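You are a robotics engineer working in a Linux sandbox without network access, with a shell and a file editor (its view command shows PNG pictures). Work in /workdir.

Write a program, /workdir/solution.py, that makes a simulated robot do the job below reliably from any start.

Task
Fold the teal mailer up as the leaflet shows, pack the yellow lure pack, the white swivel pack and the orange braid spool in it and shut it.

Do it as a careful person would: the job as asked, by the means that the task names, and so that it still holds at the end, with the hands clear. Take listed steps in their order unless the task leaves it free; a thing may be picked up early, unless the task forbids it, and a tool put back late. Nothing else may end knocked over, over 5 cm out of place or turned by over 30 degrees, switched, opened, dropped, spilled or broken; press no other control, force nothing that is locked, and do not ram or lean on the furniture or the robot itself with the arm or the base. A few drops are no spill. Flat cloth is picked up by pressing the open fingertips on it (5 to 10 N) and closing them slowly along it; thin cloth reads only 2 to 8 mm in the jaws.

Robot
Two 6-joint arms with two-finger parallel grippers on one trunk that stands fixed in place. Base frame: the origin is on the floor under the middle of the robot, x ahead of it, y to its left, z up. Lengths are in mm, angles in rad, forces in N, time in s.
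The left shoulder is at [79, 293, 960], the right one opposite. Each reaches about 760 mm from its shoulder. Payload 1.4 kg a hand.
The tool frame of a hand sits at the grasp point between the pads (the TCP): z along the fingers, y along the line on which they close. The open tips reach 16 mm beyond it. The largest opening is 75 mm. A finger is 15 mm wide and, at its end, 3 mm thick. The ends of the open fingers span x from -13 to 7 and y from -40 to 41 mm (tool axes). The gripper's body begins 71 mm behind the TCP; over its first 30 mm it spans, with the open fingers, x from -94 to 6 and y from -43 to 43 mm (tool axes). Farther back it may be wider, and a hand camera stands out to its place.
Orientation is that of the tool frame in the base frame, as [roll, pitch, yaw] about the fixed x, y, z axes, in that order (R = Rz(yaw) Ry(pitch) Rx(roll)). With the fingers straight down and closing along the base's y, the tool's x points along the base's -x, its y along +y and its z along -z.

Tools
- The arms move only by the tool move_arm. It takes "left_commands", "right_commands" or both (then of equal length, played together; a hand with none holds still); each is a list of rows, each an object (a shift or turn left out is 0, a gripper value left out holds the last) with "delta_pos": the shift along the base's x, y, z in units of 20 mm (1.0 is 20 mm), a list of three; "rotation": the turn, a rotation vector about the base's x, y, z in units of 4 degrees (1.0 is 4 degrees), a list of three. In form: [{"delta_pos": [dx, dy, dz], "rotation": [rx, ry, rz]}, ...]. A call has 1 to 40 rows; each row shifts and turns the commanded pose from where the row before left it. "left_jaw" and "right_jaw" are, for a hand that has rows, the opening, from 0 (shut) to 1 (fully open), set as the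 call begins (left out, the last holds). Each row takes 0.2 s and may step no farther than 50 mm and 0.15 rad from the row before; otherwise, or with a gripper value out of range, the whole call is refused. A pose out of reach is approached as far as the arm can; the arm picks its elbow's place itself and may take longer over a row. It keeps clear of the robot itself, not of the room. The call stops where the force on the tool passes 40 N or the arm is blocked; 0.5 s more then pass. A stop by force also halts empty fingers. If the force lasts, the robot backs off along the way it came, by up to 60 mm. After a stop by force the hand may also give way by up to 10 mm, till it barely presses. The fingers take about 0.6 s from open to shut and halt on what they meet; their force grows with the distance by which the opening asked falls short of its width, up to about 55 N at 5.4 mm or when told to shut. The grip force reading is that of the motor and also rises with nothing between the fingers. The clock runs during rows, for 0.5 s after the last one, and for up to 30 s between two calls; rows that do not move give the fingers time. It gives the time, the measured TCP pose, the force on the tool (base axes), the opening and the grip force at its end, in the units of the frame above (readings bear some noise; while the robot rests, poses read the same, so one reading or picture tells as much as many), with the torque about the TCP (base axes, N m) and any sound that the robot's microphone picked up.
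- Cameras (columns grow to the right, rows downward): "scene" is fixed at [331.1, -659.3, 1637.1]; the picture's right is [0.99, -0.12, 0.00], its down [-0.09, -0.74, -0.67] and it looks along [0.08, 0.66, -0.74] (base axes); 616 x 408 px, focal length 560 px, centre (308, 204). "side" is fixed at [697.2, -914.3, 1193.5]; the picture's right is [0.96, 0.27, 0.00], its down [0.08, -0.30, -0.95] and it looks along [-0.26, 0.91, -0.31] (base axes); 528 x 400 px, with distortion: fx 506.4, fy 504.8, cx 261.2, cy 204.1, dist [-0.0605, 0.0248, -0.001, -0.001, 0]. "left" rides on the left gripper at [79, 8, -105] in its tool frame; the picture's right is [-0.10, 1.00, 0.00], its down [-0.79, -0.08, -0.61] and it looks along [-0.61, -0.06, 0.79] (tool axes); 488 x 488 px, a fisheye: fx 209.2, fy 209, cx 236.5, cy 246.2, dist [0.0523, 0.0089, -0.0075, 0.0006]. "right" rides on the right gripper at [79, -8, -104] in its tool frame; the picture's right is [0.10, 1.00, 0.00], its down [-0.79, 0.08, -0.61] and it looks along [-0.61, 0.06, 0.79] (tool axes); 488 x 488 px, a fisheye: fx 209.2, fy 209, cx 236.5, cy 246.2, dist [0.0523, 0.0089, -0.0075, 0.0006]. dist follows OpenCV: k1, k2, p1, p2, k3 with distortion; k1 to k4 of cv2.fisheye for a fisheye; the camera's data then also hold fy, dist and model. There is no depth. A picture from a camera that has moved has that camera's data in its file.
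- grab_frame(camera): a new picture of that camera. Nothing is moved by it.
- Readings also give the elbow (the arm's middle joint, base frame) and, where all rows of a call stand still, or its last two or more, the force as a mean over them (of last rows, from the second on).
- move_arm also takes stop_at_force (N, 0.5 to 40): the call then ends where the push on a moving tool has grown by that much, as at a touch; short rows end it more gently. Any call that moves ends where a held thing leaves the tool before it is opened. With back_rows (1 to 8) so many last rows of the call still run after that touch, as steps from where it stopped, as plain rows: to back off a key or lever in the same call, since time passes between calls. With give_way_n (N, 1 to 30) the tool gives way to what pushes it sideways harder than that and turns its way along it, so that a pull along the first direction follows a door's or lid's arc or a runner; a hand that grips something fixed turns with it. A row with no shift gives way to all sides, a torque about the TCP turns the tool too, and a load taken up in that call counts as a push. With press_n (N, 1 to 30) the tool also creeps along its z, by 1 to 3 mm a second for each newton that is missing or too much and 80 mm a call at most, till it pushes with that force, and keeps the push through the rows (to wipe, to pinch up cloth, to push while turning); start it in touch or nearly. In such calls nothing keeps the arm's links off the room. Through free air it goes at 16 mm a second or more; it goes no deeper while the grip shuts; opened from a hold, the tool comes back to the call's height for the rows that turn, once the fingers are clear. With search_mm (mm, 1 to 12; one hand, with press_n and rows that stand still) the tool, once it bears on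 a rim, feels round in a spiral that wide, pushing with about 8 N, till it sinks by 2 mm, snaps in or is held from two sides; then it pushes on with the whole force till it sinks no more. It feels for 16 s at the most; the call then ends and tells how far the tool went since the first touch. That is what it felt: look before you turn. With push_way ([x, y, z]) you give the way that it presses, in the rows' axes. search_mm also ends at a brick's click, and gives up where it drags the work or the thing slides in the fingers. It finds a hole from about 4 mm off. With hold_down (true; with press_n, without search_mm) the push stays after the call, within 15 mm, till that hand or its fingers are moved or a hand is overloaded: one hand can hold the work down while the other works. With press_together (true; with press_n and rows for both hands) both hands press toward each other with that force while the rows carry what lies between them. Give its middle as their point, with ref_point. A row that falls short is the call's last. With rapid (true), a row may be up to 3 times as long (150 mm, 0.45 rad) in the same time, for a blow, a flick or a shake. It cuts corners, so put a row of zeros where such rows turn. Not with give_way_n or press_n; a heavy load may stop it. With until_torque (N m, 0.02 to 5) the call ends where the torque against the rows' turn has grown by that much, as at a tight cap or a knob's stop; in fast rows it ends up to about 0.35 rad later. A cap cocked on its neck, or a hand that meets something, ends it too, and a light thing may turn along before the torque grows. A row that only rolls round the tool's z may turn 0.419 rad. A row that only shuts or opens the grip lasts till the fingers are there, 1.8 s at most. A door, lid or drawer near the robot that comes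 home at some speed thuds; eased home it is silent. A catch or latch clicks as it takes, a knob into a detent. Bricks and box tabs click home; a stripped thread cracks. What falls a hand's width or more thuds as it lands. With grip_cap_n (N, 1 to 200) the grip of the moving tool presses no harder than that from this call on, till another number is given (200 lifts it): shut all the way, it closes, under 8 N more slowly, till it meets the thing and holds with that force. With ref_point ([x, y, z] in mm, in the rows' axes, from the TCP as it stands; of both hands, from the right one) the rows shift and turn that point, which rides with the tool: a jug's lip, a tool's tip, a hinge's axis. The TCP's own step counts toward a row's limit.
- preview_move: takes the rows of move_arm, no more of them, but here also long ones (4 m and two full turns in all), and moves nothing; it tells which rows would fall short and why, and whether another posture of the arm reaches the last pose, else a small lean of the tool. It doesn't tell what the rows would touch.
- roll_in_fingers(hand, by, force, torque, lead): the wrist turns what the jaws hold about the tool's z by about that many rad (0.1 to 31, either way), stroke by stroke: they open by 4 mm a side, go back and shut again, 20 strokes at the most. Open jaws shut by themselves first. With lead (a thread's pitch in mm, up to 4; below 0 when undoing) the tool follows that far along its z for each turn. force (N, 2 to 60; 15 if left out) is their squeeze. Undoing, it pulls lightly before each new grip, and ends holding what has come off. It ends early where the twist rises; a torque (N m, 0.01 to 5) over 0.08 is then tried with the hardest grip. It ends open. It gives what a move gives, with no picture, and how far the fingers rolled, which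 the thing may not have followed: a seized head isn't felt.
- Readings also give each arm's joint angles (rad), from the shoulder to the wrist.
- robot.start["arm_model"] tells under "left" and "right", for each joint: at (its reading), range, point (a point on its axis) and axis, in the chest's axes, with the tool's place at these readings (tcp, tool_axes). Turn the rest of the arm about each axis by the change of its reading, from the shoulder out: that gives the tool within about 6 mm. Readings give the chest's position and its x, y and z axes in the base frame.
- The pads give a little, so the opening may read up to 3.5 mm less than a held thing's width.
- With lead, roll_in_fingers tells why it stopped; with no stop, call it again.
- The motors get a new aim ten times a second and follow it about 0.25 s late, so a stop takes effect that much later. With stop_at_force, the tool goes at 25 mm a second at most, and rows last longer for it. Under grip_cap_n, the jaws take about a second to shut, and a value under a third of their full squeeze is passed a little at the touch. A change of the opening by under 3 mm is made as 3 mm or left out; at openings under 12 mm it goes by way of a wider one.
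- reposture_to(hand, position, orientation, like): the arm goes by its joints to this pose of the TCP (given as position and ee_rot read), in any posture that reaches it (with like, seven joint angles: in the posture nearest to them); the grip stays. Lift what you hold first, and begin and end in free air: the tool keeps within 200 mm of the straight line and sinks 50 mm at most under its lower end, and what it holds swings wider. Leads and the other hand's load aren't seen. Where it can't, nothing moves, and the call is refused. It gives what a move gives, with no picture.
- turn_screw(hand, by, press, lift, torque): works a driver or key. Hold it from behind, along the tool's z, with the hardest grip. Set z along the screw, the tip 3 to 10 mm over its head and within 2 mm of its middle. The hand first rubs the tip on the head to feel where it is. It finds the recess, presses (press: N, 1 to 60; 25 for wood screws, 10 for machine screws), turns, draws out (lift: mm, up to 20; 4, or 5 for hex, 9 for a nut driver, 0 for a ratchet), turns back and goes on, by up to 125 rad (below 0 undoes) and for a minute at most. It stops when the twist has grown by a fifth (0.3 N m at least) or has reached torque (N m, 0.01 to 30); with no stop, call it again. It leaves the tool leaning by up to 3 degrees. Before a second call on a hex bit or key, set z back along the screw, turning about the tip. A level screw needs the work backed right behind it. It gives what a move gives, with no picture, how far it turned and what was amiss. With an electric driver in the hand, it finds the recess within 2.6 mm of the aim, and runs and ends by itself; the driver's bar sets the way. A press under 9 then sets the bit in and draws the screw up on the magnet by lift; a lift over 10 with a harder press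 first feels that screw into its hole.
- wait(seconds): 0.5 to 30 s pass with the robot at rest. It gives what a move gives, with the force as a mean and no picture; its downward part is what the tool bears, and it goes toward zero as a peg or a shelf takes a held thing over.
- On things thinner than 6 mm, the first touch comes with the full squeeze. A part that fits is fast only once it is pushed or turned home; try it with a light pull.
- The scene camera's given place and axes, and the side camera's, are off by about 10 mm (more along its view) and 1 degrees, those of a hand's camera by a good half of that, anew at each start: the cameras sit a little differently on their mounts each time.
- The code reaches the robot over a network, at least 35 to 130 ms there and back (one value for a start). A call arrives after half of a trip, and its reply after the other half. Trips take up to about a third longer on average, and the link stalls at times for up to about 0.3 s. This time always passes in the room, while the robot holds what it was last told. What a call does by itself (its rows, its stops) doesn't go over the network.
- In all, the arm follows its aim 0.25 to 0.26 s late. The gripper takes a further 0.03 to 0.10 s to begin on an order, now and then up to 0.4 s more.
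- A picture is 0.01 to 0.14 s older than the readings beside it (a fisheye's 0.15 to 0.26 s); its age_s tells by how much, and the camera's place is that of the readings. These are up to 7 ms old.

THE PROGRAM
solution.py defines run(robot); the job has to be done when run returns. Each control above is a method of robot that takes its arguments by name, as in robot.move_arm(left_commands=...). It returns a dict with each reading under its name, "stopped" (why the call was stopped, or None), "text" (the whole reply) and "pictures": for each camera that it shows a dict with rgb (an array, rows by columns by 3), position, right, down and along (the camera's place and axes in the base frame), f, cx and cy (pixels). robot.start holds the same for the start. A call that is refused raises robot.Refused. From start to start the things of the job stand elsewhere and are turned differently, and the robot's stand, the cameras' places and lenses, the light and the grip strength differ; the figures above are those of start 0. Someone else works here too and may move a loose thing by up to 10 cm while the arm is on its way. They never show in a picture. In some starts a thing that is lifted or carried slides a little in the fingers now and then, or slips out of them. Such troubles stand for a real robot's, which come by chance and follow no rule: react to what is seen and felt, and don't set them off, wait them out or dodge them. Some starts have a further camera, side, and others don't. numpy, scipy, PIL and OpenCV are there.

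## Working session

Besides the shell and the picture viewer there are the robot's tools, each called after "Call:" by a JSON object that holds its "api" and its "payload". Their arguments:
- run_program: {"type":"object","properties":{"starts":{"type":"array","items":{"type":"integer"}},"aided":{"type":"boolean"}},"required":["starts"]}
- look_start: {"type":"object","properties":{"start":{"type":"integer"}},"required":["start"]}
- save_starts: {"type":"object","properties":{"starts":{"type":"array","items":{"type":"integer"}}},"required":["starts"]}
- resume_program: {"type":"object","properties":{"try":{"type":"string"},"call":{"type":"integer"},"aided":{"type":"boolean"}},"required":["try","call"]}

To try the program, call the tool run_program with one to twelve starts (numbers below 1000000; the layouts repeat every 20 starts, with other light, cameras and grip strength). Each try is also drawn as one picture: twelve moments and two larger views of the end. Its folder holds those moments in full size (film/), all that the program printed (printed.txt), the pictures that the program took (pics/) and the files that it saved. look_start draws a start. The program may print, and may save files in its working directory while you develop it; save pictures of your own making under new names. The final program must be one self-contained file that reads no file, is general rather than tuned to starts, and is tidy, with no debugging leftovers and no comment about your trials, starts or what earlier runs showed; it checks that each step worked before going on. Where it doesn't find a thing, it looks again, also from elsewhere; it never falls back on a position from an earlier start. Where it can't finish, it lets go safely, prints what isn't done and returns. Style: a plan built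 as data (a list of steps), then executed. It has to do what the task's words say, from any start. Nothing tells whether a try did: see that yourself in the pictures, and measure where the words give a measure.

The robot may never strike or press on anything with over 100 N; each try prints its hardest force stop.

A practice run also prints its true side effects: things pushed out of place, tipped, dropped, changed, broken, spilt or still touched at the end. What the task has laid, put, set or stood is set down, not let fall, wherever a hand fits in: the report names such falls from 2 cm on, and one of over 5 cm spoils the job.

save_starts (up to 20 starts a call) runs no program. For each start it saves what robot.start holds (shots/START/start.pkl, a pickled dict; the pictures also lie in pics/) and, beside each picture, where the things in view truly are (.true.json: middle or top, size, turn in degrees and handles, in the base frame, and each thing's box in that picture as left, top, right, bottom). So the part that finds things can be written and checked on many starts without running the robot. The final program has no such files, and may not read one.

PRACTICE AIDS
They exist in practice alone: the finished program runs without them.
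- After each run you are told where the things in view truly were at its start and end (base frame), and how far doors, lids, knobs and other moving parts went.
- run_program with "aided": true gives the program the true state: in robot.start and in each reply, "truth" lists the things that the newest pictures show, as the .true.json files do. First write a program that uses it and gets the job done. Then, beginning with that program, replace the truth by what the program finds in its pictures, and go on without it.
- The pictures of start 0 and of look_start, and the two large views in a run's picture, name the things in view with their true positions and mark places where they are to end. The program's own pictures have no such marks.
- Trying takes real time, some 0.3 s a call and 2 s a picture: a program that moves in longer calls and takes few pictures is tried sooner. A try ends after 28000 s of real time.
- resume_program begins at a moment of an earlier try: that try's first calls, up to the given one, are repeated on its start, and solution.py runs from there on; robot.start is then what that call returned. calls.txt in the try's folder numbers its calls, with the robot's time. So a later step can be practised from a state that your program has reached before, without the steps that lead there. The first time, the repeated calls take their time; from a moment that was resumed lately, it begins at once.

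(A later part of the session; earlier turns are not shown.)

Call:
{"api": "run_program", "payload": {"starts": [142,144,147,151,153,159], "aided": true}}

```text
start 142: the program ran to its end; ended at 1569 s after 979 calls; force stops 0; side effects: none; picture: runs/085_start142/film.png
truly, at the start (base frame, mm): teal mailer middle [328.0, 175.0, 741.0], turned -83.0 degrees; yellow lure pack middle [484.0, -202.0, 762.0], turned -102.0 degrees; teal mailer inside top [332.0, 176.0, 743.0], turned -83.0 degrees; white swivel pack middle [345.0, -183.0, 761.0], turned -102.0 degrees; orange braid spool middle [422.0, -168.0, 761.0], turned -102.0 degrees; teal mailer right front ear middle [262.0, 52.0, 741.0], turned to -0.0 degrees (shut 90.0, open 0.0); order board middle [418.0, -188.0, 746.0], turned -102.0 degrees; teal mailer front wall middle [246.0, 165.0, 741.0], turned to -0.0 degrees (shut 90.0, open 0.0); teal mailer right inner wall middle [352.0, -10.0, 741.0], turned to 0.0 degrees (shut 90.0, open 0.0); teal mailer right outer wall middle [344.0, 54.0, 741.0], turned to -0.0 degrees (shut 90.0, open 0.0); teal mailer right wall top middle [348.0, 22.0, 741.0], turned to 0.0 degrees (shut 90.0, open 0.0); teal mailer right back ear middle [424.0, 73.0, 741.0], turned to 0.0 degrees (shut 90.0, open 0.0); teal mailer back wall middle [411.0, 186.0, 741.0], turned to -0.0 degrees (shut 90.0, open 0.0); teal mailer left front ear middle [233.0, 278.0, 741.0], turned to -0.0 degrees (shut 90.0, open 0.0); teal mailer left outer wall middle [313.0, 297.0, 741.0], turned to -0.0 degrees (shut 90.0, open 0.0); teal mailer left wall top middle [308.0, 329.0, 741.0], turned to 0.0 degrees (shut 90.0, open 0.0)
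truly, at the end (base frame, mm): teal mailer middle [420.0, 83.0, 741.0], turned -178.0 degrees; yellow lure pack middle [413.0, 49.0, 753.0], turned -178.0 degrees; teal mailer inside top [420.0, 79.0, 743.0], turned -178.0 degrees; white swivel pack middle [384.0, 97.0, 752.0], turned -177.0 degrees; orange braid spool middle [450.0, 98.0, 752.0], turned 166.0 degrees; order board middle [418.0, -188.0, 746.0], turned -102.0 degrees; teal mailer front wall middle [418.0, 138.0, 770.0], turned to 89.1 degrees (shut 90.0, open 0.0); teal mailer right front ear middle [329.0, 110.0, 769.0], turned to 89.5 degrees (shut 90.0, open 0.0); teal mailer tuck flap middle [418.0, 135.0, 769.0], turned to 88.3 degrees (shut 90.0, open 0.0); teal mailer right wall top middle [330.0, 80.0, 800.0], turned to 85.1 degrees (shut 90.0, open 0.0); teal mailer right lid wing middle [340.0, 79.0, 776.0], turned to 94.1 degrees (shut 90.0, open 0.0); teal mailer right outer wall middle [327.0, 79.0, 771.0], turned to 89.5 degrees (shut 90.0, open 0.0); teal mailer right inner wall middle [334.0, 80.0, 772.0], turned to 94.1 degrees (shut 90.0, open 0.0); teal mailer lid middle [420.0, 83.0, 797.0], turned to 91.2 degrees (shut 90.0, open 0.0); teal mailer right back ear middle [331.0, 50.0, 769.0], turned to 89.5 degrees (shut 90.0, open 0.0); teal mailer back wall middle [422.0, 30.0, 771.0], turned to 91.3 degrees (shut 90.0, open 0.0)
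truly, parts that move: teal mailer right front ear turns from 90 (shut) to 0 (open) degrees: -0 at the start, -9 to 136.7 on the way, 89.5 at the end; teal mailer front wall turns from 90 (shut) to 0 (open) degrees: -0 at the start, -0 to 139.1 on the way, 89.1 at the end; teal mailer right inner wall turns from 90 (shut) to 0 (open) degrees: 0 at the start, 0 to 111.4 on the way, 94.1 at the end; teal mailer right outer wall turns from 90 (shut) to 0 (open) degrees: -0 at the start, -1 to 90.4 on the way, 89.5 at the end; teal mailer right wall top turns from 90 (shut) to 0 (open) degrees: 0 at the start, -0.1 to 93.5 on the way, 85.1 at the end; teal mailer right back ear turns from 90 (shut) to 0 (open) degrees: 0 at the start, -71.9 to 130.1 on the way, 89.5 at the end; teal mailer back wall turns from 90 (shut) to 0 (open) degrees: -0 at the start, -0 to 159 on the way, 91.3 at the end; teal mailer left front ear turns from 90 (shut) to 0 (open) degrees: -0 at the start, -9 to 144.5 on the way, 89.5 at the end
[333.1 169.8 741.4] 6.26 {'left': (16, 0.87, 1.88), 'right': (16, 1.03, 2.86)}
0:111   | 1:170   | 2:194  f16 | 3:220  t13 | 4:287  b95 l-11 lbe-41 rbe-41 | 5:339  f83 b90 | 6:379  f89 lfe86 | 7:396  b85 lbe75 | 8:429  rfe81 | 9:447  b79 rbe77 | STOP 489 roll_side:428 squeeze_side:365 stopped in row 1 (right hand): the held thing left the tool; the commanded pose is now the
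SOUND 508 click, click
10:530  b88 rfe90 rbe89 ro90 rr86 ri93 | STOP 577 roll_side:428 squeeze_side:361 stopped in row 2 (left hand): the held thing left the tool; the commanded pose is now the 
STOP 583 roll_side:428 squeeze_side:361 stopped in row 2 (left hand): the held thing left the tool; the commanded pose is now the 
STOP 590 roll_side:428 squeeze_side:370 stopped in row 7 (left hand): the held thing left the tool; the commanded pose is now the 
SOUND 602 click, click
11:622  lbe90 lo90 lr86 li94 | 12:691   | 13:738   | 14:783   | 15:783   | 16:812  t63 | 17:838  rw95 | 18:885  l-2 lw95 | 19:917  l36 | 20:973  l91 t88 | 1025 s

start 144: the program ran to its end; ended at 1531 s after 960 calls; force stops 0; side effects: none; picture: runs/085_start144/film.png
truly, at the start (base frame, mm): teal mailer middle [342.0, 175.0, 741.0], turned -94.0 degrees; yellow lure pack middle [467.0, -178.0, 762.0], turned -77.0 degrees; teal mailer inside top [346.0, 175.0, 743.0], turned -94.0 degrees; white swivel pack middle [333.0, -219.0, 761.0], turned -77.0 degrees; orange braid spool middle [396.0, -174.0, 761.0], turned -77.0 degrees; order board middle [401.0, -193.0, 746.0], turned -77.0 degrees; teal mailer right outer wall middle [334.0, 53.0, 741.0], turned to -0.0 degrees (shut 90.0, open 0.0); teal mailer right front ear middle [253.0, 67.0, 741.0], turned to -0.0 degrees (shut 90.0, open 0.0); teal mailer right wall top middle [332.0, 20.0, 741.0], turned to 0.0 degrees (shut 90.0, open 0.0); teal mailer front wall middle [259.0, 180.0, 741.0], turned to 0.0 degrees (shut 90.0, open 0.0); teal mailer right back ear middle [416.0, 56.0, 741.0], turned to 0.0 degrees (shut 90.0, open 0.0); teal mailer right inner wall middle [330.0, -11.0, 741.0], turned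 to 0.0 degrees (shut 90.0, open 0.0); teal mailer back wall middle [425.0, 170.0, 741.0], turned to -0.0 degrees (shut 90.0, open 0.0); teal mailer right lid wing middle [500.0, 62.0, 741.0], turned to 0.0 degrees (shut 90.0, open 0.0); teal mailer lid middle [506.0, 165.0, 741.0], turned to -0.0 degrees (shut 90.0, open 0.0); teal mailer left outer wall middle [349.0, 297.0, 741.0], turned to -0.0 degrees (shut 90.0, open 0.0)
truly, at the end (base frame, mm): teal mailer middle [426.0, 94.0, 741.0], turned -178.0 degrees; yellow lure pack middle [416.0, 60.0, 753.0], turned -178.0 degrees; teal mailer inside top [426.0, 90.0, 743.0], turned -178.0 degrees; white swivel pack middle [392.0, 104.0, 752.0], turned -177.0 degrees; orange braid spool middle [460.0, 109.0, 752.0], turned -168.0 degrees; order board middle [401.0, -193.0, 746.0], turned -77.0 degrees; teal mailer front wall middle [424.0, 149.0, 770.0], turned to 89.1 degrees (shut 90.0, open 0.0); teal mailer tuck flap middle [424.0, 146.0, 769.0], turned to 88.4 degrees (shut 90.0, open 0.0); teal mailer right wall top middle [336.0, 91.0, 800.0], turned to 84.4 degrees (shut 90.0, open 0.0); teal mailer right lid wing middle [345.0, 91.0, 776.0], turned to 92.8 degrees (shut 90.0, open 0.0); teal mailer right outer wall middle [332.0, 91.0, 771.0], turned to 89.5 degrees (shut 90.0, open 0.0); teal mailer right inner wall middle [340.0, 91.0, 772.0], turned to 94.8 degrees (shut 90.0, open 0.0); teal mailer lid middle [426.0, 94.0, 797.0], turned to 91.2 degrees (shut 90.0, open 0.0); teal mailer right back ear middle [337.0, 61.0, 769.0], turned to 89.5 degrees (shut 90.0, open 0.0); teal mailer left front ear middle [515.0, 128.0, 769.0], turned to 89.5 degrees (shut 90.0, open 0.0); teal mailer back wall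 middle [428.0, 41.0, 771.0], turned to 91.3 degrees (shut 90.0, open 0.0)
truly, parts that move: teal mailer right outer wall turns from 90 (shut) to 0 (open) degrees: -0 at the start, -0.1 to 90.4 on the way, 89.5 at the end; teal mailer right front ear turns from 90 (shut) to 0 (open) degrees: -0 at the start, -9.5 to 135.9 on the way, 89.5 at the end; teal mailer right wall top turns from 90 (shut) to 0 (open) degrees: 0 at the start, 0 to 98.4 on the way, 84.4 at the end; teal mailer front wall turns from 90 (shut) to 0 (open) degrees: 0 at the start, 0 to 139.4 on the way, 89.1 at the end; teal mailer right back ear turns from 90 (shut) to 0 (open) degrees: 0 at the start, -72.5 to 133.9 on the way, 89.5 at the end; teal mailer right inner wall turns from 90 (shut) to 0 (open) degrees: 0 at the start, 0 to 110.3 on the way, 94.8 at the end; teal mailer back wall turns from 90 (shut) to 0 (open) degrees: -0 at the start, -0 to 159.1 on the way, 91.3 at the end; teal mailer right lid wing turns from 90 (shut) to 0 (open) degrees: 0 at the start, 0 to 157.8 on the way, 92.8 at the end
[339.3 172.7 741.4] -3.89 {'left': (15, 0.85, 1.6), 'right': (16, 0.72, 1.59)}
0:108   | 1:177   | 2:202  f16 | 3:228  t13 | 4:294  b95 l-11 lbe-41 rbe-41 | 5:345  f83 b90 | 6:388  f89 lfe86 | 7:408  lbe77 | 8:442  rfe80 | 9:459  b84 rbe79 | STOP 498 roll_side:428 squeeze_side:361 stopped in row 2 (right hand): the held thing left the tool; the commanded pose is now the
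SOUND 505 click, click
10:527  b88 rfe90 rbe90 ro90 rr85 ri94 | STOP 577 roll_side:428 squeeze_side:361 stopped in row 2 (left hand): the held thing left the tool; the commanded pose is now the 
STOP 583 roll_side:428 squeeze_side:367 stopped in row 3 (left hand): the held thing left the tool; the commanded pose is now the 
SOUND 586 click, click
11:608  lbe90 lo90 lr81 li98 | 12:674   | 13:719   | 14:764   | 15:764   | 16:792  t60 | 17:818  rw93 | 18:865  l-6 lw93 | 19:898  l33 | 20:954  l91 t88 | 983 s

start 147: the program ran to its end; ended at 1724 s after 1039 calls; force stops 0; side effects: none; picture: runs/085_start147/film.png
truly, at the start (base frame, mm): teal mailer middle [384.0, 162.0, 741.0], turned -79.0 degrees; yellow lure pack middle [497.0, -206.0, 762.0], turned -102.0 degrees; teal mailer inside top [388.0, 162.0, 743.0], turned -79.0 degrees; white swivel pack middle [358.0, -187.0, 761.0], turned -102.0 degrees; orange braid spool middle [435.0, -172.0, 761.0], turned -102.0 degrees; order board middle [431.0, -192.0, 746.0], turned -102.0 degrees; teal mailer right inner wall middle [420.0, -21.0, 741.0], turned to 0.0 degrees (shut 90.0, open 0.0); teal mailer right front ear middle [326.0, 34.0, 741.0], turned to -0.0 degrees (shut 90.0, open 0.0); teal mailer right wall top middle [414.0, 10.0, 741.0], turned to 0.0 degrees (shut 90.0, open 0.0); teal mailer right outer wall middle [408.0, 42.0, 741.0], turned to -0.0 degrees (shut 90.0, open 0.0); teal mailer front wall middle [303.0, 145.0, 741.0], turned to 0.0 degrees (shut 90.0, open 0.0); teal mailer left front ear middle [281.0, 257.0, 741.0], turned to -0.0 degrees (shut 90.0, open 0.0); teal mailer right back ear middle [486.0, 66.0, 741.0], turned to 0.0 degrees (shut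 90.0, open 0.0); teal mailer left outer wall middle [360.0, 282.0, 741.0], turned to -0.0 degrees (shut 90.0, open 0.0); teal mailer back wall middle [465.0, 178.0, 741.0], turned to -0.0 degrees (shut 90.0, open 0.0); teal mailer left wall top middle [353.0, 314.0, 741.0], turned to 0.0 degrees (shut 90.0, open 0.0)
truly, at the end (base frame, mm): teal mailer middle [433.0, 81.0, 741.0], turned -178.0 degrees; yellow lure pack middle [428.0, 48.0, 753.0], turned -178.0 degrees; teal mailer inside top [434.0, 77.0, 743.0], turned -178.0 degrees; white swivel pack middle [399.0, 93.0, 752.0], turned -176.0 degrees; orange braid spool middle [467.0, 94.0, 752.0], turned 169.0 degrees; order board middle [431.0, -192.0, 746.0], turned -102.0 degrees; teal mailer front wall middle [431.0, 136.0, 770.0], turned to 89.1 degrees (shut 90.0, open 0.0); teal mailer right front ear middle [342.0, 109.0, 769.0], turned to 89.5 degrees (shut 90.0, open 0.0); teal mailer tuck flap middle [431.0, 133.0, 769.0], turned to 88.3 degrees (shut 90.0, open 0.0); teal mailer right wall top middle [343.0, 78.0, 800.0], turned to 84.6 degrees (shut 90.0, open 0.0); teal mailer right lid wing middle [354.0, 78.0, 776.0], turned to 96.9 degrees (shut 90.0, open 0.0); teal mailer right outer wall middle [340.0, 78.0, 771.0], turned to 89.5 degrees (shut 90.0, open 0.0); teal mailer right inner wall middle [347.0, 78.0, 772.0], turned to 94.7 degrees (shut 90.0, open 0.0); teal mailer lid middle [433.0, 81.0, 797.0], turned to 91.2 degrees (shut 90.0, open 0.0); teal mailer right back ear middle [344.0, 48.0, 769.0], turned to 89.5 degrees (shut 90.0, open 0.0); teal mailer back wall middle [435.0, 28.0, 771.0], turned to 91.3 degrees (shut 90.0, open 0.0)
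truly, parts that move: teal mailer right inner wall turns from 90 (shut) to 0 (open) degrees: 0 at the start, 0 to 111.1 on the way, 94.7 at the end; teal mailer right front ear turns from 90 (shut) to 0 (open) degrees: -0 at the start, -8.4 to 135.4 on the way, 89.5 at the end; teal mailer right wall top turns from 90 (shut) to 0 (open) degrees: 0 at the start, 0 to 98 on the way, 84.6 at the end; teal mailer right outer wall turns from 90 (shut) to 0 (open) degrees: -0 at the start, -0.4 to 90.4 on the way, 89.5 at the end; teal mailer front wall turns from 90 (shut) to 0 (open) degrees: 0 at the start, 0 to 138.9 on the way, 89.1 at the end; teal mailer left front ear turns from 90 (shut) to 0 (open) degrees: -0 at the start, -8.4 to 141.8 on the way, 89.5 at the end; teal mailer right back ear turns from 90 (shut) to 0 (open) degrees: 0 at the start, -67.9 to 134 on the way, 89.5 at the end; teal mailer left outer wall turns from 90 (shut) to 0 (open) degrees: -0 at the start, -0.1 to 90.4 on the way, 89.6 at the end
[371.1 162.1 741.4] 11.21 {'left': (16, 1.2, 2.81), 'right': (16, 1.11, 3.18)}
0:111   | 1:189   | 2:215  f16 | Not yet done: bend the tuck's edge up.
3:266  t16 | 4:335  b94 l-10 lbe-38 rbe-38 | 5:388  f83 b89 | 6:429  f88 lfe84 | 7:448  lbe75 | 8:484  rfe80 | 9:501  b78 rbe79 | STOP 536 roll_side:428 squeeze_side:361 stopped in row 2 (right hand): the held thing left the tool; the commanded pose is now the
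STOP 543 roll_side:428 squeeze_side:362 stopped in row 1 (right hand): the held thing left the tool; the commanded pose is now the
STOP 548 roll_side:428 squeeze_side:367 stopped in row 4 (right hand): the held thing left the tool; the commanded pose is now the
SOUND 556 click, click
10:578  b88 rfe90 rbe90 ro90 rr85 ri94 | STOP 625 roll_side:428 squeeze_side:361 stopped in row 2 (left hand): the held thing left the tool; the commanded pose is now the 
STOP 629 roll_side:428 squeeze_side:361 stopped in row 2 (left hand): the held thing left the tool; the commanded pose is now the 
STOP 633 roll_side:428 squeeze_side:361 stopped in row 2 (left hand): the held thing left the tool; the commanded pose is now the 
STOP 637 roll_side:428 squeeze_side:364 stopped in row 2 (left hand): the held thing left the tool; the commanded pose is now the 
STOP 642 roll_side:428 squeeze_side:370 stopped in row 1 (left hand): the held thing left the tool; the commanded pose is now the 
SOUND 654 click, click
11:672  lfe90 lbe90 lo90 lr81 li98 | 12:742   | 13:789   | 14:836   | 15:836   | 16:870  t61 | 17:897  rw97 | 18:944  l-5 lw97 | 19:977  l35 | STOP 1022 tuck_in:165 stopped in row 3 (left hand): the held thing left the tool; the commanded pose is now the 
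20:1033  l91 t88 | 1098 s

start 151: the program ran to its end; ended at 1557 s after 997 calls; force stops 1, the hardest at 40 N; side effects: none; picture: runs/085_start151/film.png
truly, at the start (base frame, mm): teal mailer middle [358.0, 124.0, 741.0], turned -65.0 degrees; yellow lure pack middle [460.0, -191.0, 762.0], turned -97.0 degrees; teal mailer inside top [362.0, 126.0, 743.0], turned -65.0 degrees; white swivel pack middle [320.0, -184.0, 761.0], turned -97.0 degrees; orange braid spool middle [395.0, -163.0, 761.0], turned -97.0 degrees; order board middle [393.0, -183.0, 746.0], turned -97.0 degrees; teal mailer front wall middle [283.0, 89.0, 741.0], turned to 0.0 degrees (shut 90.0, open 0.0); teal mailer left front ear middle [235.0, 192.0, 741.0], turned to -0.0 degrees (shut 90.0, open 0.0); teal mailer right inner wall middle [438.0, -44.0, 741.0], turned to 0.0 degrees (shut 90.0, open 0.0); teal mailer left outer wall middle [305.0, 235.0, 741.0], turned to -0.0 degrees (shut 90.0, open 0.0); teal mailer right front ear middle [333.0, -14.0, 741.0], turned to -0.0 degrees (shut 90.0, open 0.0); teal mailer right wall top middle [424.0, -16.0, 741.0], turned to 0.0 degrees (shut 90.0, open 0.0); teal mailer left wall top middle [291.0, 264.0, 741.0], turned to 0.0 degrees (shut 90.0, open 0.0); teal mailer right outer wall middle [411.0, 14.0, 741.0], turned to -0.0 degrees (shut 90.0, open 0.0); teal mailer left inner wall middle [278.0, 293.0, 741.0], turned to 0.0 degrees (shut 90.0, open 0.0); teal mailer back wall middle [433.0, 160.0, 741.0], turned to -0.0 degrees (shut 90.0, open 0.0)
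truly, at the end (base frame, mm): teal mailer middle [418.0, 90.0, 741.0], turned -177.0 degrees; yellow lure pack middle [412.0, 56.0, 753.0], turned -177.0 degrees; teal mailer inside top [419.0, 86.0, 743.0], turned -177.0 degrees; white swivel pack middle [382.0, 102.0, 752.0], turned -177.0 degrees; orange braid spool middle [451.0, 105.0, 752.0], turned 174.0 degrees; order board middle [393.0, -183.0, 746.0], turned -97.0 degrees; teal mailer front wall middle [415.0, 145.0, 770.0], turned to 89.1 degrees (shut 90.0, open 0.0); teal mailer tuck flap middle [415.0, 142.0, 773.0], turned to 90.2 degrees (shut 90.0, open 0.0); teal mailer right front ear middle [327.0, 116.0, 770.0], turned to 89.5 degrees (shut 90.0, open 0.0); teal mailer right wall top middle [328.0, 85.0, 800.0], turned to 85.6 degrees (shut 90.0, open 0.0); teal mailer right lid wing middle [338.0, 86.0, 778.0], turned to 93.4 degrees (shut 90.0, open 0.0); teal mailer right outer wall middle [325.0, 85.0, 771.0], turned to 89.5 degrees (shut 90.0, open 0.0); teal mailer right inner wall middle [332.0, 85.0, 772.0], turned to 93.7 degrees (shut 90.0, open 0.0); teal mailer lid middle [418.0, 90.0, 799.0], turned to 89.4 degrees (shut 90.0, open 0.0); teal mailer left front ear middle [507.0, 126.0, 770.0], turned to 89.5 degrees (shut 90.0, open 0.0); teal mailer right back ear middle [330.0, 56.0, 769.0], turned to 89.5 degrees (shut 90.0, open 0.0)
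truly, parts that move: teal mailer front wall turns from 90 (shut) to 0 (open) degrees: 0 at the start, 0 to 139.8 on the way, 89.1 at the end; teal mailer left front ear turns from 90 (shut) to 0 (open) degrees: -0 at the start, -10.4 to 138.8 on the way, 89.5 at the end; teal mailer right inner wall turns from 90 (shut) to 0 (open) degrees: 0 at the start, -0.1 to 99.2 on the way, 93.7 at the end; teal mailer left outer wall turns from 90 (shut) to 0 (open) degrees: -0 at the start, -0.1 to 90.4 on the way, 89.5 at the end; teal mailer right front ear turns from 90 (shut) to 0 (open) degrees: -0 at the start, -10.4 to 137.5 on the way, 89.5 at the end; teal mailer right wall top turns from 90 (shut) to 0 (open) degrees: 0 at the start, -0.1 to 98.9 on the way, 85.6 at the end; teal mailer left wall top turns from 90 (shut) to 0 (open) degrees: 0 at the start, 0 to 99 on the way, 84 at the end; teal mailer right outer wall turns from 90 (shut) to 0 (open) degrees: -0 at the start, -0.2 to 90.4 on the way, 89.5 at the end
[363.8 121.1 741.4] 25.36 {'left': (16, 0.8, 1.62), 'right': (16, 1.1, 2.41)}
0:111   | 1:178   | STOP 200 start_front_wall:107 start_flap:101 stopped in row 1 (left hand): the force on the tool passed its limit at 40 N (the readings
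Trouble trying to bend the front wall's edge up: the arm was stopped: stopped in row 1 (left hand): the force on the tool passed its limit at 40 N (the readings are from after the stop); the commanded pose is now the measured one.
2:236  f20 | 3:262  t13 | 4:332  b96 l-11 lbe-42 rbe-42 | 5:383  f83 b90 | 6:424  f89 b84 lfe82 | 7:442  lbe77 | 8:476  rfe82 | 9:493  rbe80 | SOUND 536 click, click
10:559  rfe90 rbe90 ro90 rr85 ri94 | STOP 610 roll_side:428 squeeze_side:362 stopped in row 2 (left hand): the held thing left the tool; the commanded pose is now the 
STOP 613 roll_side:428 squeeze_side:364 stopped in row 2 (left hand): the held thing left the tool; the commanded pose is now the 
SOUND 618 click, click
11:640  b89 lfe90 lbe90 lo90 lr84 li95 | 12:708   | 13:755   | 14:802   | 15:802   | 16:832  t61 | 17:857  rw94 | 18:903  l-1 lw90 | 19:935  l31 | 20:991  l89 t90 | 991 s

start 153: the program ran to its end; ended at 1601 s after 1018 calls; force stops 0; side effects: none; picture: runs/085_start153/film.png
truly, at the start (base frame, mm): teal mailer middle [367.0, 193.0, 741.0], turned -112.0 degrees; yellow lure pack middle [489.0, -179.0, 762.0], turned -85.0 degrees; teal mailer inside top [371.0, 192.0, 743.0], turned -112.0 degrees; white swivel pack middle [351.0, -202.0, 761.0], turned -85.0 degrees; orange braid spool middle [420.0, -166.0, 761.0], turned -85.0 degrees; teal mailer right outer wall middle [320.0, 80.0, 741.0], turned to -0.0 degrees (shut 90.0, open 0.0); order board middle [422.0, -186.0, 746.0], turned -85.0 degrees; teal mailer right wall top middle [308.0, 50.0, 741.0], turned to 0.0 degrees (shut 90.0, open 0.0); teal mailer right front ear middle [248.0, 120.0, 741.0], turned to -0.0 degrees (shut 90.0, open 0.0); teal mailer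 right back ear middle [399.0, 57.0, 741.0], turned to 0.0 degrees (shut 90.0, open 0.0); teal mailer right inner wall middle [296.0, 21.0, 741.0], turned to 0.0 degrees (shut 90.0, open 0.0); teal mailer front wall middle [291.0, 225.0, 741.0], turned to 0.0 degrees (shut 90.0, open 0.0); teal mailer back wall middle [444.0, 162.0, 741.0], turned to -0.0 degrees (shut 90.0, open 0.0); teal mailer right lid wing middle [480.0, 35.0, 741.0], turned to 0.0 degrees (shut 90.0, open 0.0); teal mailer lid middle [519.0, 131.0, 741.0], turned to -0.0 degrees (shut 90.0, open 0.0); teal mailer left outer wall middle [414.0, 307.0, 741.0], turned to -0.0 degrees (shut 90.0, open 0.0)
truly, at the end (base frame, mm): teal mailer middle [432.0, 68.0, 741.0], turned -180.0 degrees; yellow lure pack middle [426.0, 34.0, 753.0], turned -180.0 degrees; teal mailer inside top [432.0, 64.0, 743.0], turned -180.0 degrees; white swivel pack middle [396.0, 85.0, 752.0], turned -180.0 degrees; orange braid spool middle [465.0, 84.0, 752.0], turned -177.0 degrees; order board middle [422.0, -186.0, 746.0], turned -85.0 degrees; teal mailer front wall middle [432.0, 122.0, 770.0], turned to 89.1 degrees (shut 90.0, open 0.0); teal mailer right front ear middle [342.0, 98.0, 769.0], turned to 89.5 degrees (shut 90.0, open 0.0); teal mailer tuck flap middle [432.0, 119.0, 769.0], turned to 88.3 degrees (shut 90.0, open 0.0); teal mailer right wall top middle [342.0, 68.0, 800.0], turned to 85.0 degrees (shut 90.0, open 0.0); teal mailer right lid wing middle [350.0, 67.0, 776.0], turned to 90.6 degrees (shut 90.0, open 0.0); teal mailer right outer wall middle [338.0, 68.0, 771.0], turned to 89.5 degrees (shut 90.0, open 0.0); teal mailer right inner wall middle [345.0, 68.0, 772.0], turned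 to 94.3 degrees (shut 90.0, open 0.0); teal mailer lid middle [432.0, 68.0, 797.0], turned to 91.2 degrees (shut 90.0, open 0.0); teal mailer back wall middle [432.0, 15.0, 771.0], turned to 91.3 degrees (shut 90.0, open 0.0); teal mailer right back ear middle [342.0, 38.0, 769.0], turned to 89.5 degrees (shut 90.0, open 0.0)
truly, parts that move: teal mailer right outer wall turns from 90 (shut) to 0 (open) degrees: -0 at the start, -0.6 to 90.4 on the way, 89.5 at the end; teal mailer right wall top turns from 90 (shut) to 0 (open) degrees: 0 at the start, -0.1 to 94.8 on the way, 85 at the end; teal mailer right front ear turns from 90 (shut) to 0 (open) degrees: -0 at the start, -11.7 to 135.6 on the way, 89.5 at the end; teal mailer right back ear turns from 90 (shut) to 0 (open) degrees: 0 at the start, -67.2 to 131.4 on the way, 89.5 at the end; teal mailer right inner wall turns from 90 (shut) to 0 (open) degrees: 0 at the start, 0 to 111.8 on the way, 94.3 at the end; teal mailer front wall turns from 90 (shut) to 0 (open) degrees: 0 at the start, 0 to 140.4 on the way, 89.1 at the end; teal mailer back wall turns from 90 (shut) to 0 (open) degrees: -0 at the start, -0.2 to 157.5 on the way, 91.3 at the end; teal mailer right lid wing turns from 90 (shut) to 0 (open) degrees: 0 at the start, 0 to 159.9 on the way, 90.6 at the end
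[355.5 200.8 741.4] -21.7 {'left': (16, 1.18, 2.39), 'right': (16, 1.11, 3.32)}
0:111   | 1:201   | 2:225  f16 | Not yet done: bend the tuck's edge up.
3:273  t14 | 4:341  b94 l-9 lbe-37 rbe-37 | 5:391  f84 b89 | 6:431  f89 lfe86 | 7:449  lbe76 | 8:485  rfe80 | 9:502  b82 rbe78 | STOP 543 roll_side:428 squeeze_side:364 stopped in row 1 (right hand): the held thing left the tool; the commanded pose is now the
STOP 552 roll_side:428 squeeze_side:367 stopped in row 5 (right hand): the held thing left the tool; the commanded pose is now the
STOP 553 roll_side:428 squeeze_side:367 stopped in row 2 (right hand): the held thing left the tool; the commanded pose is now the
STOP 554 roll_side:428 squeeze_side:367 stopped in row 2 (right hand): the held thing left the tool; the commanded pose is now the
STOP 558 roll_side:428 squeeze_side:367 stopped in row 1 (right hand): the held thing left the tool; the commanded pose is now the
SOUND 566 click, click
10:586  b88 rfe90 rbe89 ro90 rr86 ri93 | STOP 635 roll_side:428 squeeze_side:361 stopped in row 2 (left hand): the held thing left the tool; the commanded pose is now the 
STOP 639 roll_side:428 squeeze_side:364 stopped in row 2 (left hand): the held thing left the tool; the commanded pose is now the 
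STOP 643 roll_side:428 squeeze_side:367 stopped in row 4 (left hand): the held thing left the tool; the commanded pose is now the 
SOUND 646 click, click
11:665  lbe90 lo90 lr80 li100 | 12:731   | 13:778   | 14:825   | 15:825   | 16:853  t59 | 17:879  l-5 rw91 | 18:923  lw97 | 19:954  l36 | STOP 1001 tuck_in:165 stopped in row 3 (left hand): the held thing left the tool; the commanded pose is now the 
20:1012  l91 t88 | 1040 s

start 159: the program ran to its end; ended at 1641 s after 1030 calls; force stops 1, the hardest at 40 N; side effects: none; picture: runs/085_start159/film.png
truly, at the start (base frame, mm): teal mailer middle [370.0, 129.0, 741.0], turned -100.0 degrees; yellow lure pack middle [501.0, -157.0, 762.0], turned -74.0 degrees; teal mailer inside top [374.0, 128.0, 743.0], turned -100.0 degrees; white swivel pack middle [369.0, -205.0, 761.0], turned -74.0 degrees; orange braid spool middle [430.0, -156.0, 761.0], turned -74.0 degrees; teal mailer front wall middle [288.0, 144.0, 741.0], turned to 0.0 degrees (shut 90.0, open 0.0); teal mailer right front ear middle [269.0, 32.0, 741.0], turned to -0.0 degrees (shut 90.0, open 0.0); teal mailer right outer wall middle [348.0, 9.0, 741.0], turned to -0.0 degrees (shut 90.0, open 0.0); teal mailer left front ear middle [310.0, 255.0, 741.0], turned to -0.0 degrees (shut 90.0, open 0.0); teal mailer back wall middle [452.0, 114.0, 741.0], turned to -0.0 degrees (shut 90.0, open 0.0); teal mailer right inner wall middle [337.0, -55.0, 741.0], turned to 0.0 degrees (shut 90.0, open 0.0); teal mailer left outer wall middle [392.0, 250.0, 741.0], turned to -0.0 degrees (shut 90.0, open 0.0); teal mailer right wall top middle [343.0, -23.0, 741.0], turned to 0.0 degrees (shut 90.0, open 0.0); teal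 mailer right back ear middle [430.0, 3.0, 741.0], turned to 0.0 degrees (shut 90.0, open 0.0); order board middle [435.0, -176.0, 746.0], turned -74.0 degrees; teal mailer left wall top middle [397.0, 282.0, 741.0], turned to 0.0 degrees (shut 90.0, open 0.0)
truly, at the end (base frame, mm): teal mailer middle [431.0, 79.0, 741.0], turned -179.0 degrees; yellow lure pack middle [424.0, 45.0, 753.0], turned -179.0 degrees; teal mailer inside top [431.0, 75.0, 743.0], turned -179.0 degrees; white swivel pack middle [396.0, 94.0, 752.0], turned -179.0 degrees; orange braid spool middle [465.0, 91.0, 752.0], turned -163.0 degrees; order board middle [435.0, -176.0, 746.0], turned -74.0 degrees; teal mailer front wall middle [429.0, 134.0, 770.0], turned to 89.2 degrees (shut 90.0, open 0.0); teal mailer right front ear middle [340.0, 108.0, 769.0], turned to 89.5 degrees (shut 90.0, open 0.0); teal mailer tuck flap middle [429.0, 131.0, 769.0], turned to 88.3 degrees (shut 90.0, open 0.0); teal mailer right wall top middle [340.0, 77.0, 800.0], turned to 82.7 degrees (shut 90.0, open 0.0); teal mailer right lid wing middle [350.0, 77.0, 776.0], turned to 93.9 degrees (shut 90.0, open 0.0); teal mailer right outer wall middle [337.0, 77.0, 771.0], turned to 89.6 degrees (shut 90.0, open 0.0); teal mailer right inner wall middle [344.0, 77.0, 772.0], turned to 96.5 degrees (shut 90.0, open 0.0); teal mailer lid middle [431.0, 79.0, 797.0], turned to 91.3 degrees (shut 90.0, open 0.0); teal mailer right back ear middle [341.0, 48.0, 769.0], turned to 89.5 degrees (shut 90.0, open 0.0); teal mailer back wall middle [432.0, 26.0, 771.0], turned to 91.2 degrees (shut 90.0, open 0.0)
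truly, parts that move: teal mailer front wall turns from 90 (shut) to 0 (open) degrees: 0 at the start, 0 to 138.8 on the way, 89.2 at the end; teal mailer right front ear turns from 90 (shut) to 0 (open) degrees: -0 at the start, -8.3 to 140.4 on the way, 89.5 at the end; teal mailer right outer wall turns from 90 (shut) to 0 (open) degrees: -0 at the start, -0.3 to 90.4 on the way, 89.6 at the end; teal mailer left front ear turns from 90 (shut) to 0 (open) degrees: -0 at the start, -8.3 to 143.6 on the way, 89.5 at the end; teal mailer back wall turns from 90 (shut) to 0 (open) degrees: -0 at the start, -0 to 157.9 on the way, 91.2 at the end; teal mailer right inner wall turns from 90 (shut) to 0 (open) degrees: 0 at the start, -0.1 to 109.8 on the way, 96.5 at the end; teal mailer left outer wall turns from 90 (shut) to 0 (open) degrees: -0 at the start, -0.1 to 90.4 on the way, 89.5 at the end; teal mailer right wall top turns from 90 (shut) to 0 (open) degrees: 0 at the start, -0.1 to 97.9 on the way, 82.7 at the end
[364.5 133.7 741.4] -9.39 {'left': (16, 1.0, 2.5), 'right': (16, 1.25, 3.18)}
0:111   | 1:210   | STOP 231 start_front_wall:107 start_flap:101 stopped in row 1 (left hand): the force on the tool passed its limit at 40 N (the readings
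Trouble trying to bend the front wall's edge up: the arm was stopped: stopped in row 1 (left hand): the force on the tool passed its limit at 40 N (the readings are from after the stop); the commanded pose is now the measured one.
2:266  f16 | 3:292  t13 | 4:360  b94 l-10 lbe-39 rbe-39 | 5:412  f83 b90 | 6:455  f89 b84 lfe85 | 7:472  lbe77 | 8:504  rfe83 | 9:522  b80 rbe79 | STOP 564 roll_side:428 squeeze_side:367 stopped in row 3 (right hand): the held thing left the tool; the commanded pose is now the
STOP 565 roll_side:428 squeeze_side:367 stopped in row 2 (right hand): the held thing left the tool; the commanded pose is now the
SOUND 569 click, click
10:591  b88 rfe90 rbe90 ro90 rr83 ri97 | STOP 643 roll_side:428 squeeze_side:364 stopped in row 1 (left hand): the held thing left the tool; the commanded pose is now the 
SOUND 648 click, click
STOP 648 roll_side:428 squeeze_side:370 stopped in row 7 (left hand): the held thing left the tool; the commanded pose is now the 
11:671  lfe90 lbe90 lo90 lr85 li94 | 12:740   | 13:784   | 14:831   | 15:831   | 16:863  t62 | 17:890  rw94 | 18:934  l-1 lw92 | 19:966  l34 | 20:1024  l91 t88 | 1047 s
```

```bash
cd /workdir; sed -n 99,103p src/h_steps.py; for s in 151 159 147 153 142; do echo "--- $s"; awk '/== bend the front/,/== raise the back/' runs/085_start$s/log.txt | grep "^\. \|^==\|mean force\|ft_force" | cut -c1-150; done; grep -h "rim" runs/085_*/log.txt | grep "^\. [0-9]* rim " | cut -c1-120
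```

```text
        rig.wait(10)
        job.expect({name: 14})
    rig.hold("left", rows=2, jaws={"left": arm.width + 10}, grip_cap_n=200)
    let_up(rig, "left", 70)
    job.observe("left", apply(crease, (length / 2, 0, 0)), seen_from, 32, 220)
--- 151
== bend the front wall's edge up
. 181 see l start_flap:87   e -5,-5,-1 0,0,0  box 362,163 103 
. 192 0 l -80,20,1 m 0,-1,1 w71 f -4,-1,23 box 362,161 104 f=2
. 193 3 l -80,20,3 m 0,0,1 w71 f -4,-1,23 box 362,161 104 f=5
. 194 6 l -79,21,4 m 1,0,0 w71 f -4,1,22 box 362,161 104 f=9
. 195 10.0 l -78,21,6 m 2,1,0 w70 f -6,0,23 box 362,161 104 f=13
. 196 16.0 l -78,20,9 m 1,0,0 w68 f -4,1,21 box 362,161 104 f=20
. 197 22.0 l -75,22,12 m 1,1,0 w67 f -5,1,23 box 362,161 104 f=27
. 198 28.0 l -70,21,13 m 5,-1,-3 w50 f -3,0,21 box 363,162 104 f=10
left_ft_force: [-0.1, 1.6, 6.2]
left_mean force: [0.11, 0.59, 20.22]
right_ft_force: [0.7, 0.2, 0.9]
right_mean force: [0.62, -0.6, 0.16]
. 210 see l    e -5,-5,-1 0,0,0 f~7/10 box 363,161 104 
. 213 see l start_flap:87   e -6,-5,-1 0,0,0  box 363,161 104 
. 224 0 l -82,20,2 m -4,-2,2 w66 f -3,1,22 box 364,159 104 f=12
. 225 3 l -81,20,4 m -4,-2,2 w66 f -5,0,22 box 364,159 104 f=16
. 226 6 l -80,20,5 m -3,-2,1 w66 f -5,1,21 box 364,159 104 f=19
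. 227 10.0 l -79,21,6 m -1,-1,0 w66 f -5,1,22 box 364,159 104 f=24
. 228 16.0 l -78,21,10 m -1,-1,0 w65 f -5,1,23 box 364,159 104 f=31
. 229 22.0 l -76,21,12 m -1,-1,0 w64 f -5,0,23 box 364,159 104 f=38
. 230 28.0 l -75,22,15 m -1,0,0 w61 f -4,1,21 box 364,159 104 f=45
. 236 see l start_flap:103   e -4,-5,-1 0,0,0 f~20/20 box 361,168 103 f=20
== bend the tuck's edge up
. 239 see l start_flap:87   e -4,-2,-2 0,0,0  box 361,168 103 
. 250 0 l 229,-24,0 m 1,-1,0 w71 f 5,0,20 box 360,169 103 
. 251 3 l 228,-23,2 m 1,0,0 w71 f 4,-2,20 box 360,169 103 t=5
. 252 6 l 227,-23,4 m 0,0,0 w71 f 5,-1,20 box 360,169 103 t=9
. 253 10.0 l 227,-24,7 m 0,-1,1 w68 f 4,-1,19 box 360,169 103 t=15
. 254 13.666666666666666 l 227,-24,9 m 2,-1,0 w68 f 6,2,24 box 361,169 103 t=20
. 255 17.333333333333332 l 226,-24,11 m 2,-1,0 w65 f 5,1,24 box 361,169 103 t=25
. 256 21.0 l 225,-24,12 m 3,-1,0 w65 f 5,2,25 box 361,169 103 t=30
. 262 see l start_flap:103   e -2,-1,-1 0,0,0 t~12/13 box 361,168 103 t=13
== raise the back wall
--- 159
== bend the front wall's edge up
. 213 see l start_flap:87   e 6,4,-2 0,0,1  box 380,154 106 
. 224 0 l -69,28,-2 m -2,-1,-1 w69 f -5,-1,21 box 381,152 106 f=2
. 225 3 l -69,29,0 m -1,-1,-1 w69 f -5,-1,20 box 381,152 106 f=6
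. 226 6 l -69,29,2 m -1,-1,-1 w69 f -7,-1,21 box 381,152 106 f=9
. 227 10.0 l -68,29,4 m -1,0,-2 w68 f -6,-1,21 box 381,152 106 f=13
. 228 16.0 l -68,28,7 m 0,0,-2 w65 f -6,1,20 box 380,153 106 f=19
. 229 22.0 l -67,29,10 m -3,0,-1 w63 f -6,-1,19 box 380,153 106 f=26
. 230 28.0 l -57,30,8 m 5,0,-6 w41 f -3,-3,17 box 381,153 106 f=9
left_ft_force: [-1.1, 0.9, 5.1]
left_mean force: [2.04, -4.42, 19.19]
right_ft_force: [-0.9, -0.4, 0.3]
right_mean force: [0.5, -0.06, 0.07]
. 240 see l    e 8,3,-2 0,0,1 f~4/9 box 381,156 106 
. 243 see l start_flap:87   e 6,5,-2 0,0,1  box 381,156 106 
. 254 0 l -68,28,-2 m 0,-1,-1 w69 f -6,0,21 box 381,154 106 f=11
. 255 3 l -68,29,0 m 0,0,-1 w68 f -6,1,21 box 381,154 106 f=15
. 256 6 l -68,29,2 m 0,-1,-1 w68 f -5,-1,21 box 381,154 106 f=18
. 257 10.0 l -68,29,4 m 0,-1,-2 w68 f -6,-1,21 box 381,155 106 f=23
. 258 16.0 l -66,30,7 m 1,0,-2 w67 f -7,1,20 box 381,155 106 f=30
. 259 22.0 l -66,31,9 m 0,0,-3 w62 f -5,0,22 box 381,156 106 f=35
. 260 28.0 l -70,30,11 m -1,-1,-3 w54 f -8,0,17 box 380,162 106 f=38
. 266 see l start_flap:103   e 7,4,-2 0,0,1 f~16/16 box 376,171 105 f=16
== bend the tuck's edge up
. 269 see l start_flap:87   e 6,7,-1 0,0,0  box 376,171 105 
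. 280 0 l 241,-11,0 m 2,0,0 w69 f 4,-2,19 box 376,172 105 t=2
. 281 3 l 242,-11,2 m 4,0,-1 w68 f 4,-2,20 box 376,171 105 t=6
. 282 6 l 241,-11,4 m 4,0,0 w67 f 5,-2,20 box 376,171 105 t=10
. 283 10.0 l 240,-11,6 m 3,0,0 w67 f 4,0,20 box 376,171 105 t=16
. 284 13.666666666666666 l 239,-11,7 m 3,1,-1 w67 f 4,1,22 box 376,171 105 t=20
. 285 17.333333333333332 l 239,-11,10 m 4,0,-1 w64 f 4,-1,20 box 376,171 105 t=25
. 286 21.0 l 238,-11,11 m 5,1,-1 w63 f 5,0,22 box 376,171 105 t=30
. 292 see l start_flap:103   e 8,5,-1 0,0,1 t~12/13 box 376,169 105 t=13
== raise the back wall
--- 147
== bend the front wall's edge up
. 192 see l start_flap:87   e 3,13,-2 0,0,0  box 388,161 102 
. 203 0 l -72,37,-2 m 0,-2,-1 w70 f -6,-2,22 box 388,159 102 
. 204 3 l -71,38,-1 m 0,-1,-1 w70 f -5,-1,21 box 388,159 102 f=5
. 205 6 l -71,37,1 m 1,-1,-2 w70 f -6,0,21 box 388,159 102 f=8
. 206 10.0 l -70,37,3 m 1,-1,-2 w69 f -6,-1,21 box 388,159 102 f=13
. 207 16.0 l -69,37,7 m 1,-2,-2 w69 f -7,0,21 box 388,159 102 f=20
. 208 22.0 l -67,38,10 m 2,-1,-2 w68 f -6,-1,23 box 388,159 102 f=28
. 209 28.0 l -65,38,13 m 2,-1,-2 w67 f -6,0,23 box 388,159 102 f=34
. 215 see l start_flap:103   e 4,13,-1 0,0,0 f~16/16 box 387,163 102 f=16
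== bend the tuck's edge up
. 218 see l start_flap:87   e 3,15,-1 0,0,-1  box 387,163 102 
. 229 0 l 236,-13,-1 m 1,-3,-1 w71 f 3,-2,18 box 386,164 102 
. 230 3 l 236,-13,0 m 2,-3,-2 w70 f 3,-2,20 box 386,164 102 t=5
. 231 6 l 236,-13,3 m 2,-3,-1 w69 f 5,-2,20 box 386,164 102 t=10
. 232 10.0 l 235,-13,5 m 2,-3,-1 w69 f 5,-3,20 box 386,164 102 t=15
. 233 13.666666666666666 l 233,-14,7 m 1,-3,-2 w69 f 4,1,20 box 386,164 102 t=20
. 234 17.333333333333332 l 230,-13,8 m -2,-3,-3 w56 f 3,0,20 box 387,163 102 t=6
. 235 21.0 l 212,-12,3 m -12,-3,-8 w16 f -1,-1,19 box 387,165 102 
. 240 see l start_flap:103   e 5,15,-1 0,0,-1 t~5/6 box 387,166 102 
. 243 see l start_flap:87   e 4,13,-1 0,0,0  box 387,166 102 
. 254 0 l 236,-8,-1 m 2,-1,-1 w70 f 4,-2,20 box 387,168 102 
. 255 3 l 236,-9,1 m 2,-2,-1 w70 f 5,-2,20 box 387,168 102 t=11
. 256 6 l 237,-9,3 m 2,-1,-1 w68 f 4,-1,19 box 387,167 102 t=16
. 257 10.0 l 235,-9,5 m 2,-1,-1 w68 f 4,-2,20 box 387,167 102 t=21
. 258 13.666666666666666 l 235,-9,7 m 2,-1,-2 w65 f 4,0,21 box 387,167 102 t=26
. 259 17.333333333333332 l 233,-9,9 m 3,-1,-2 w64 f 5,0,22 box 387,167 102 t=30
. 260 21.0 l 234,-9,11 m 3,-1,-1 w62 f 4,0,23 box 387,166 102 t=35
. 266 see l start_flap:103   e 5,13,-1 0,0,0 t~15/16 box 388,165 102 t=16
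== raise the back wall
--- 153
== bend the front wall's edge up
. 204 see l start_flap:87   e 10,10,-3 0,0,0  box 381,151 103 
. 213 0 l -65,35,-3 m 1,0,-1 w70 f -6,-1,20 box 381,150 103 f=2
. 214 3 l -64,35,-1 m 1,0,-1 w70 f -7,0,20 box 381,150 103 f=5
. 215 6 l -64,36,0 m 1,1,-2 w69 f -6,0,20 box 381,150 103 f=8
. 216 10.0 l -63,35,3 m 1,0,-2 w69 f -7,0,21 box 381,150 103 f=13
. 217 16.0 l -61,36,6 m 2,1,-2 w69 f -7,0,22 box 381,150 103 f=20
. 218 22.0 l -60,36,9 m 3,1,-3 w68 f -7,0,21 box 381,150 103 f=27
. 219 28.0 l -58,35,12 m 2,0,-3 w67 f -6,-1,21 box 381,150 103 f=34
. 225 see l start_flap:103   e 11,9,-2 0,0,1 f~15/16 box 379,155 102 f=16
== bend the tuck's edge up
. 228 see l start_flap:87   e 11,11,-1 0,0,0  box 379,155 102 
. 239 0 l 246,-8,0 m 5,0,0 w69 f 3,-2,19 box 378,156 102 t=2
. 240 3 l 246,-7,2 m 4,1,0 w69 f 4,-2,20 box 378,156 102 t=6
. 241 6 l 245,-8,3 m 3,0,0 w69 f 4,-2,20 box 378,156 102 t=10
. 242 10.0 l 243,-7,6 m 2,1,0 w68 f 4,-2,20 box 378,156 102 t=15
. 243 13.666666666666666 l 241,-7,7 m 0,1,-2 w58 f 3,0,22 box 379,155 102 t=1
. 244 17.333333333333332 l 232,-7,6 m -3,1,-3 w40 f 1,-1,21 box 379,156 102 
. 249 see l start_flap:103   e 13,12,-1 0,0,0 t~1/1 box 379,156 102 
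. 252 see l start_flap:87   e 12,10,-2 0,0,1  box 379,156 102 
. 261 0 l 245,-5,-1 m 2,1,0 w71 f 4,-3,19 box 379,158 102 
. 262 3 l 245,-5,1 m 2,0,0 w70 f 5,-2,20 box 379,158 102 t=7
. 263 6 l 244,-5,3 m 2,0,0 w69 f 4,-2,17 box 379,158 102 t=11
. 264 10.0 l 243,-5,6 m 2,1,0 w68 f 5,-2,20 box 379,158 102 t=16
. 265 13.666666666666666 l 242,-7,8 m 2,0,0 w68 f 4,-1,24 box 379,158 102 t=21
. 266 17.333333333333332 l 242,-6,10 m 3,1,0 w65 f 3,1,22 box 379,158 102 t=26
. 267 21.0 l 241,-6,12 m 3,1,0 w64 f 3,0,22 box 379,158 102 t=31
. 273 see l start_flap:103   e 13,11,-1 0,0,1 t~13/14 box 379,157 102 t=14
== raise the back wall
--- 142
== bend the front wall's edge up
. 173 see l start_flap:87   e -9,-4,-1 0,0,-1  box 362,165 104 
. 182 0 l -84,21,2 m -2,-2,2 w69 f -3,0,22 box 363,163 104 f=3
. 183 3 l -84,21,3 m -2,-3,2 w69 f -4,1,24 box 363,163 104 f=6
. 184 6 l -83,22,5 m -1,-2,1 w69 f -5,0,24 box 363,163 104 f=10
. 185 10.0 l -81,22,6 m 0,-1,0 w68 f -4,0,24 box 363,163 104 f=14
. 186 16.0 l -80,22,10 m 0,-1,0 w68 f -4,1,22 box 363,163 104 f=21
. 187 22.0 l -78,22,12 m 1,-1,0 w67 f -3,1,25 box 363,163 104 f=28
. 188 28.0 l -76,22,16 m 1,-1,0 w66 f -4,0,24 box 363,163 104 f=36
. 194 see l start_flap:103   e -7,-4,-1 0,0,-1 f~16/16 box 362,166 104 f=16
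== bend the tuck's edge up
. 197 see l start_flap:87   e -6,-2,-2 0,0,-2  box 362,166 104 
. 208 0 l 226,-27,0 m 1,0,1 w71 f 5,0,21 box 362,167 104 
. 209 3 l 225,-27,2 m 1,0,1 w71 f 5,0,22 box 362,167 104 t=5
. 210 6 l 224,-27,4 m 0,0,1 w71 f 6,1,24 box 362,167 104 t=9
. 211 10.0 l 224,-27,6 m 0,0,1 w69 f 5,2,19 box 362,167 104 t=15
. 212 13.666666666666666 l 223,-27,8 m 1,0,1 w69 f 5,1,25 box 362,167 104 t=20
. 213 17.333333333333332 l 222,-28,11 m 0,-1,1 w68 f 5,2,26 box 362,167 104 t=25
. 214 21.0 l 221,-29,13 m 1,-1,1 w66 f 5,1,25 box 362,167 104 t=30
. 220 see l start_flap:103   e -5,-1,-2 0,0,-2 t~12/13 box 362,166 104 t=13
== raise the back wall
. 525 rim r 2,-96,61 m -2,-1,-3 w3 f -1,-2,20 box 416,246 2 rr=87 ri=93
. 617 rim l 4,80,62 m -2,-2,0 w3 f -3,0,21 box 418,132 -1 lr=86 li=94
. 522 rim r -4,-89,60 m -3,1,-3 w4 f -1,0,23 box 427,243 1 rr=85 ri=96
. 603 rim l -10,84,58 m -9,-2,-5 w4 f -1,-1,22 box 421,128 -2 
. 573 rim r -15,-83,61 m -5,5,-4 w3 f 1,0,19 box 431,240 0 rr=85 ri=95
. 667 rim l -14,87,60 m -2,-1,-3 w4 f 0,-1,19 box 431,126 -1 li=98
. 554 rim r 3,-91,62 m 0,-1,-2 w3 f -2,-3,20 box 416,244 0 rr=85 ri=94
. 635 rim l 4,84,61 m -3,-1,-2 w2 f -1,1,20 box 415,129 -1 lr=84 li=96
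. 581 rim r -14,-79,63 m -3,1,-2 w3 f -1,-1,19 box 433,234 0 rr=88 ri=93
. 660 rim l -14,98,59 m -3,2,-5 w4 f 1,0,19 box 430,115 -2 
. 586 rim r -8,-83,63 m -2,-1,-1 w3 f -1,-1,20 box 426,235 0 rr=82 ri=98
. 666 rim l -8,93,60 m -3,1,-4 w3 f -1,-1,21 box 426,117 -3 lr=86 li=95
```

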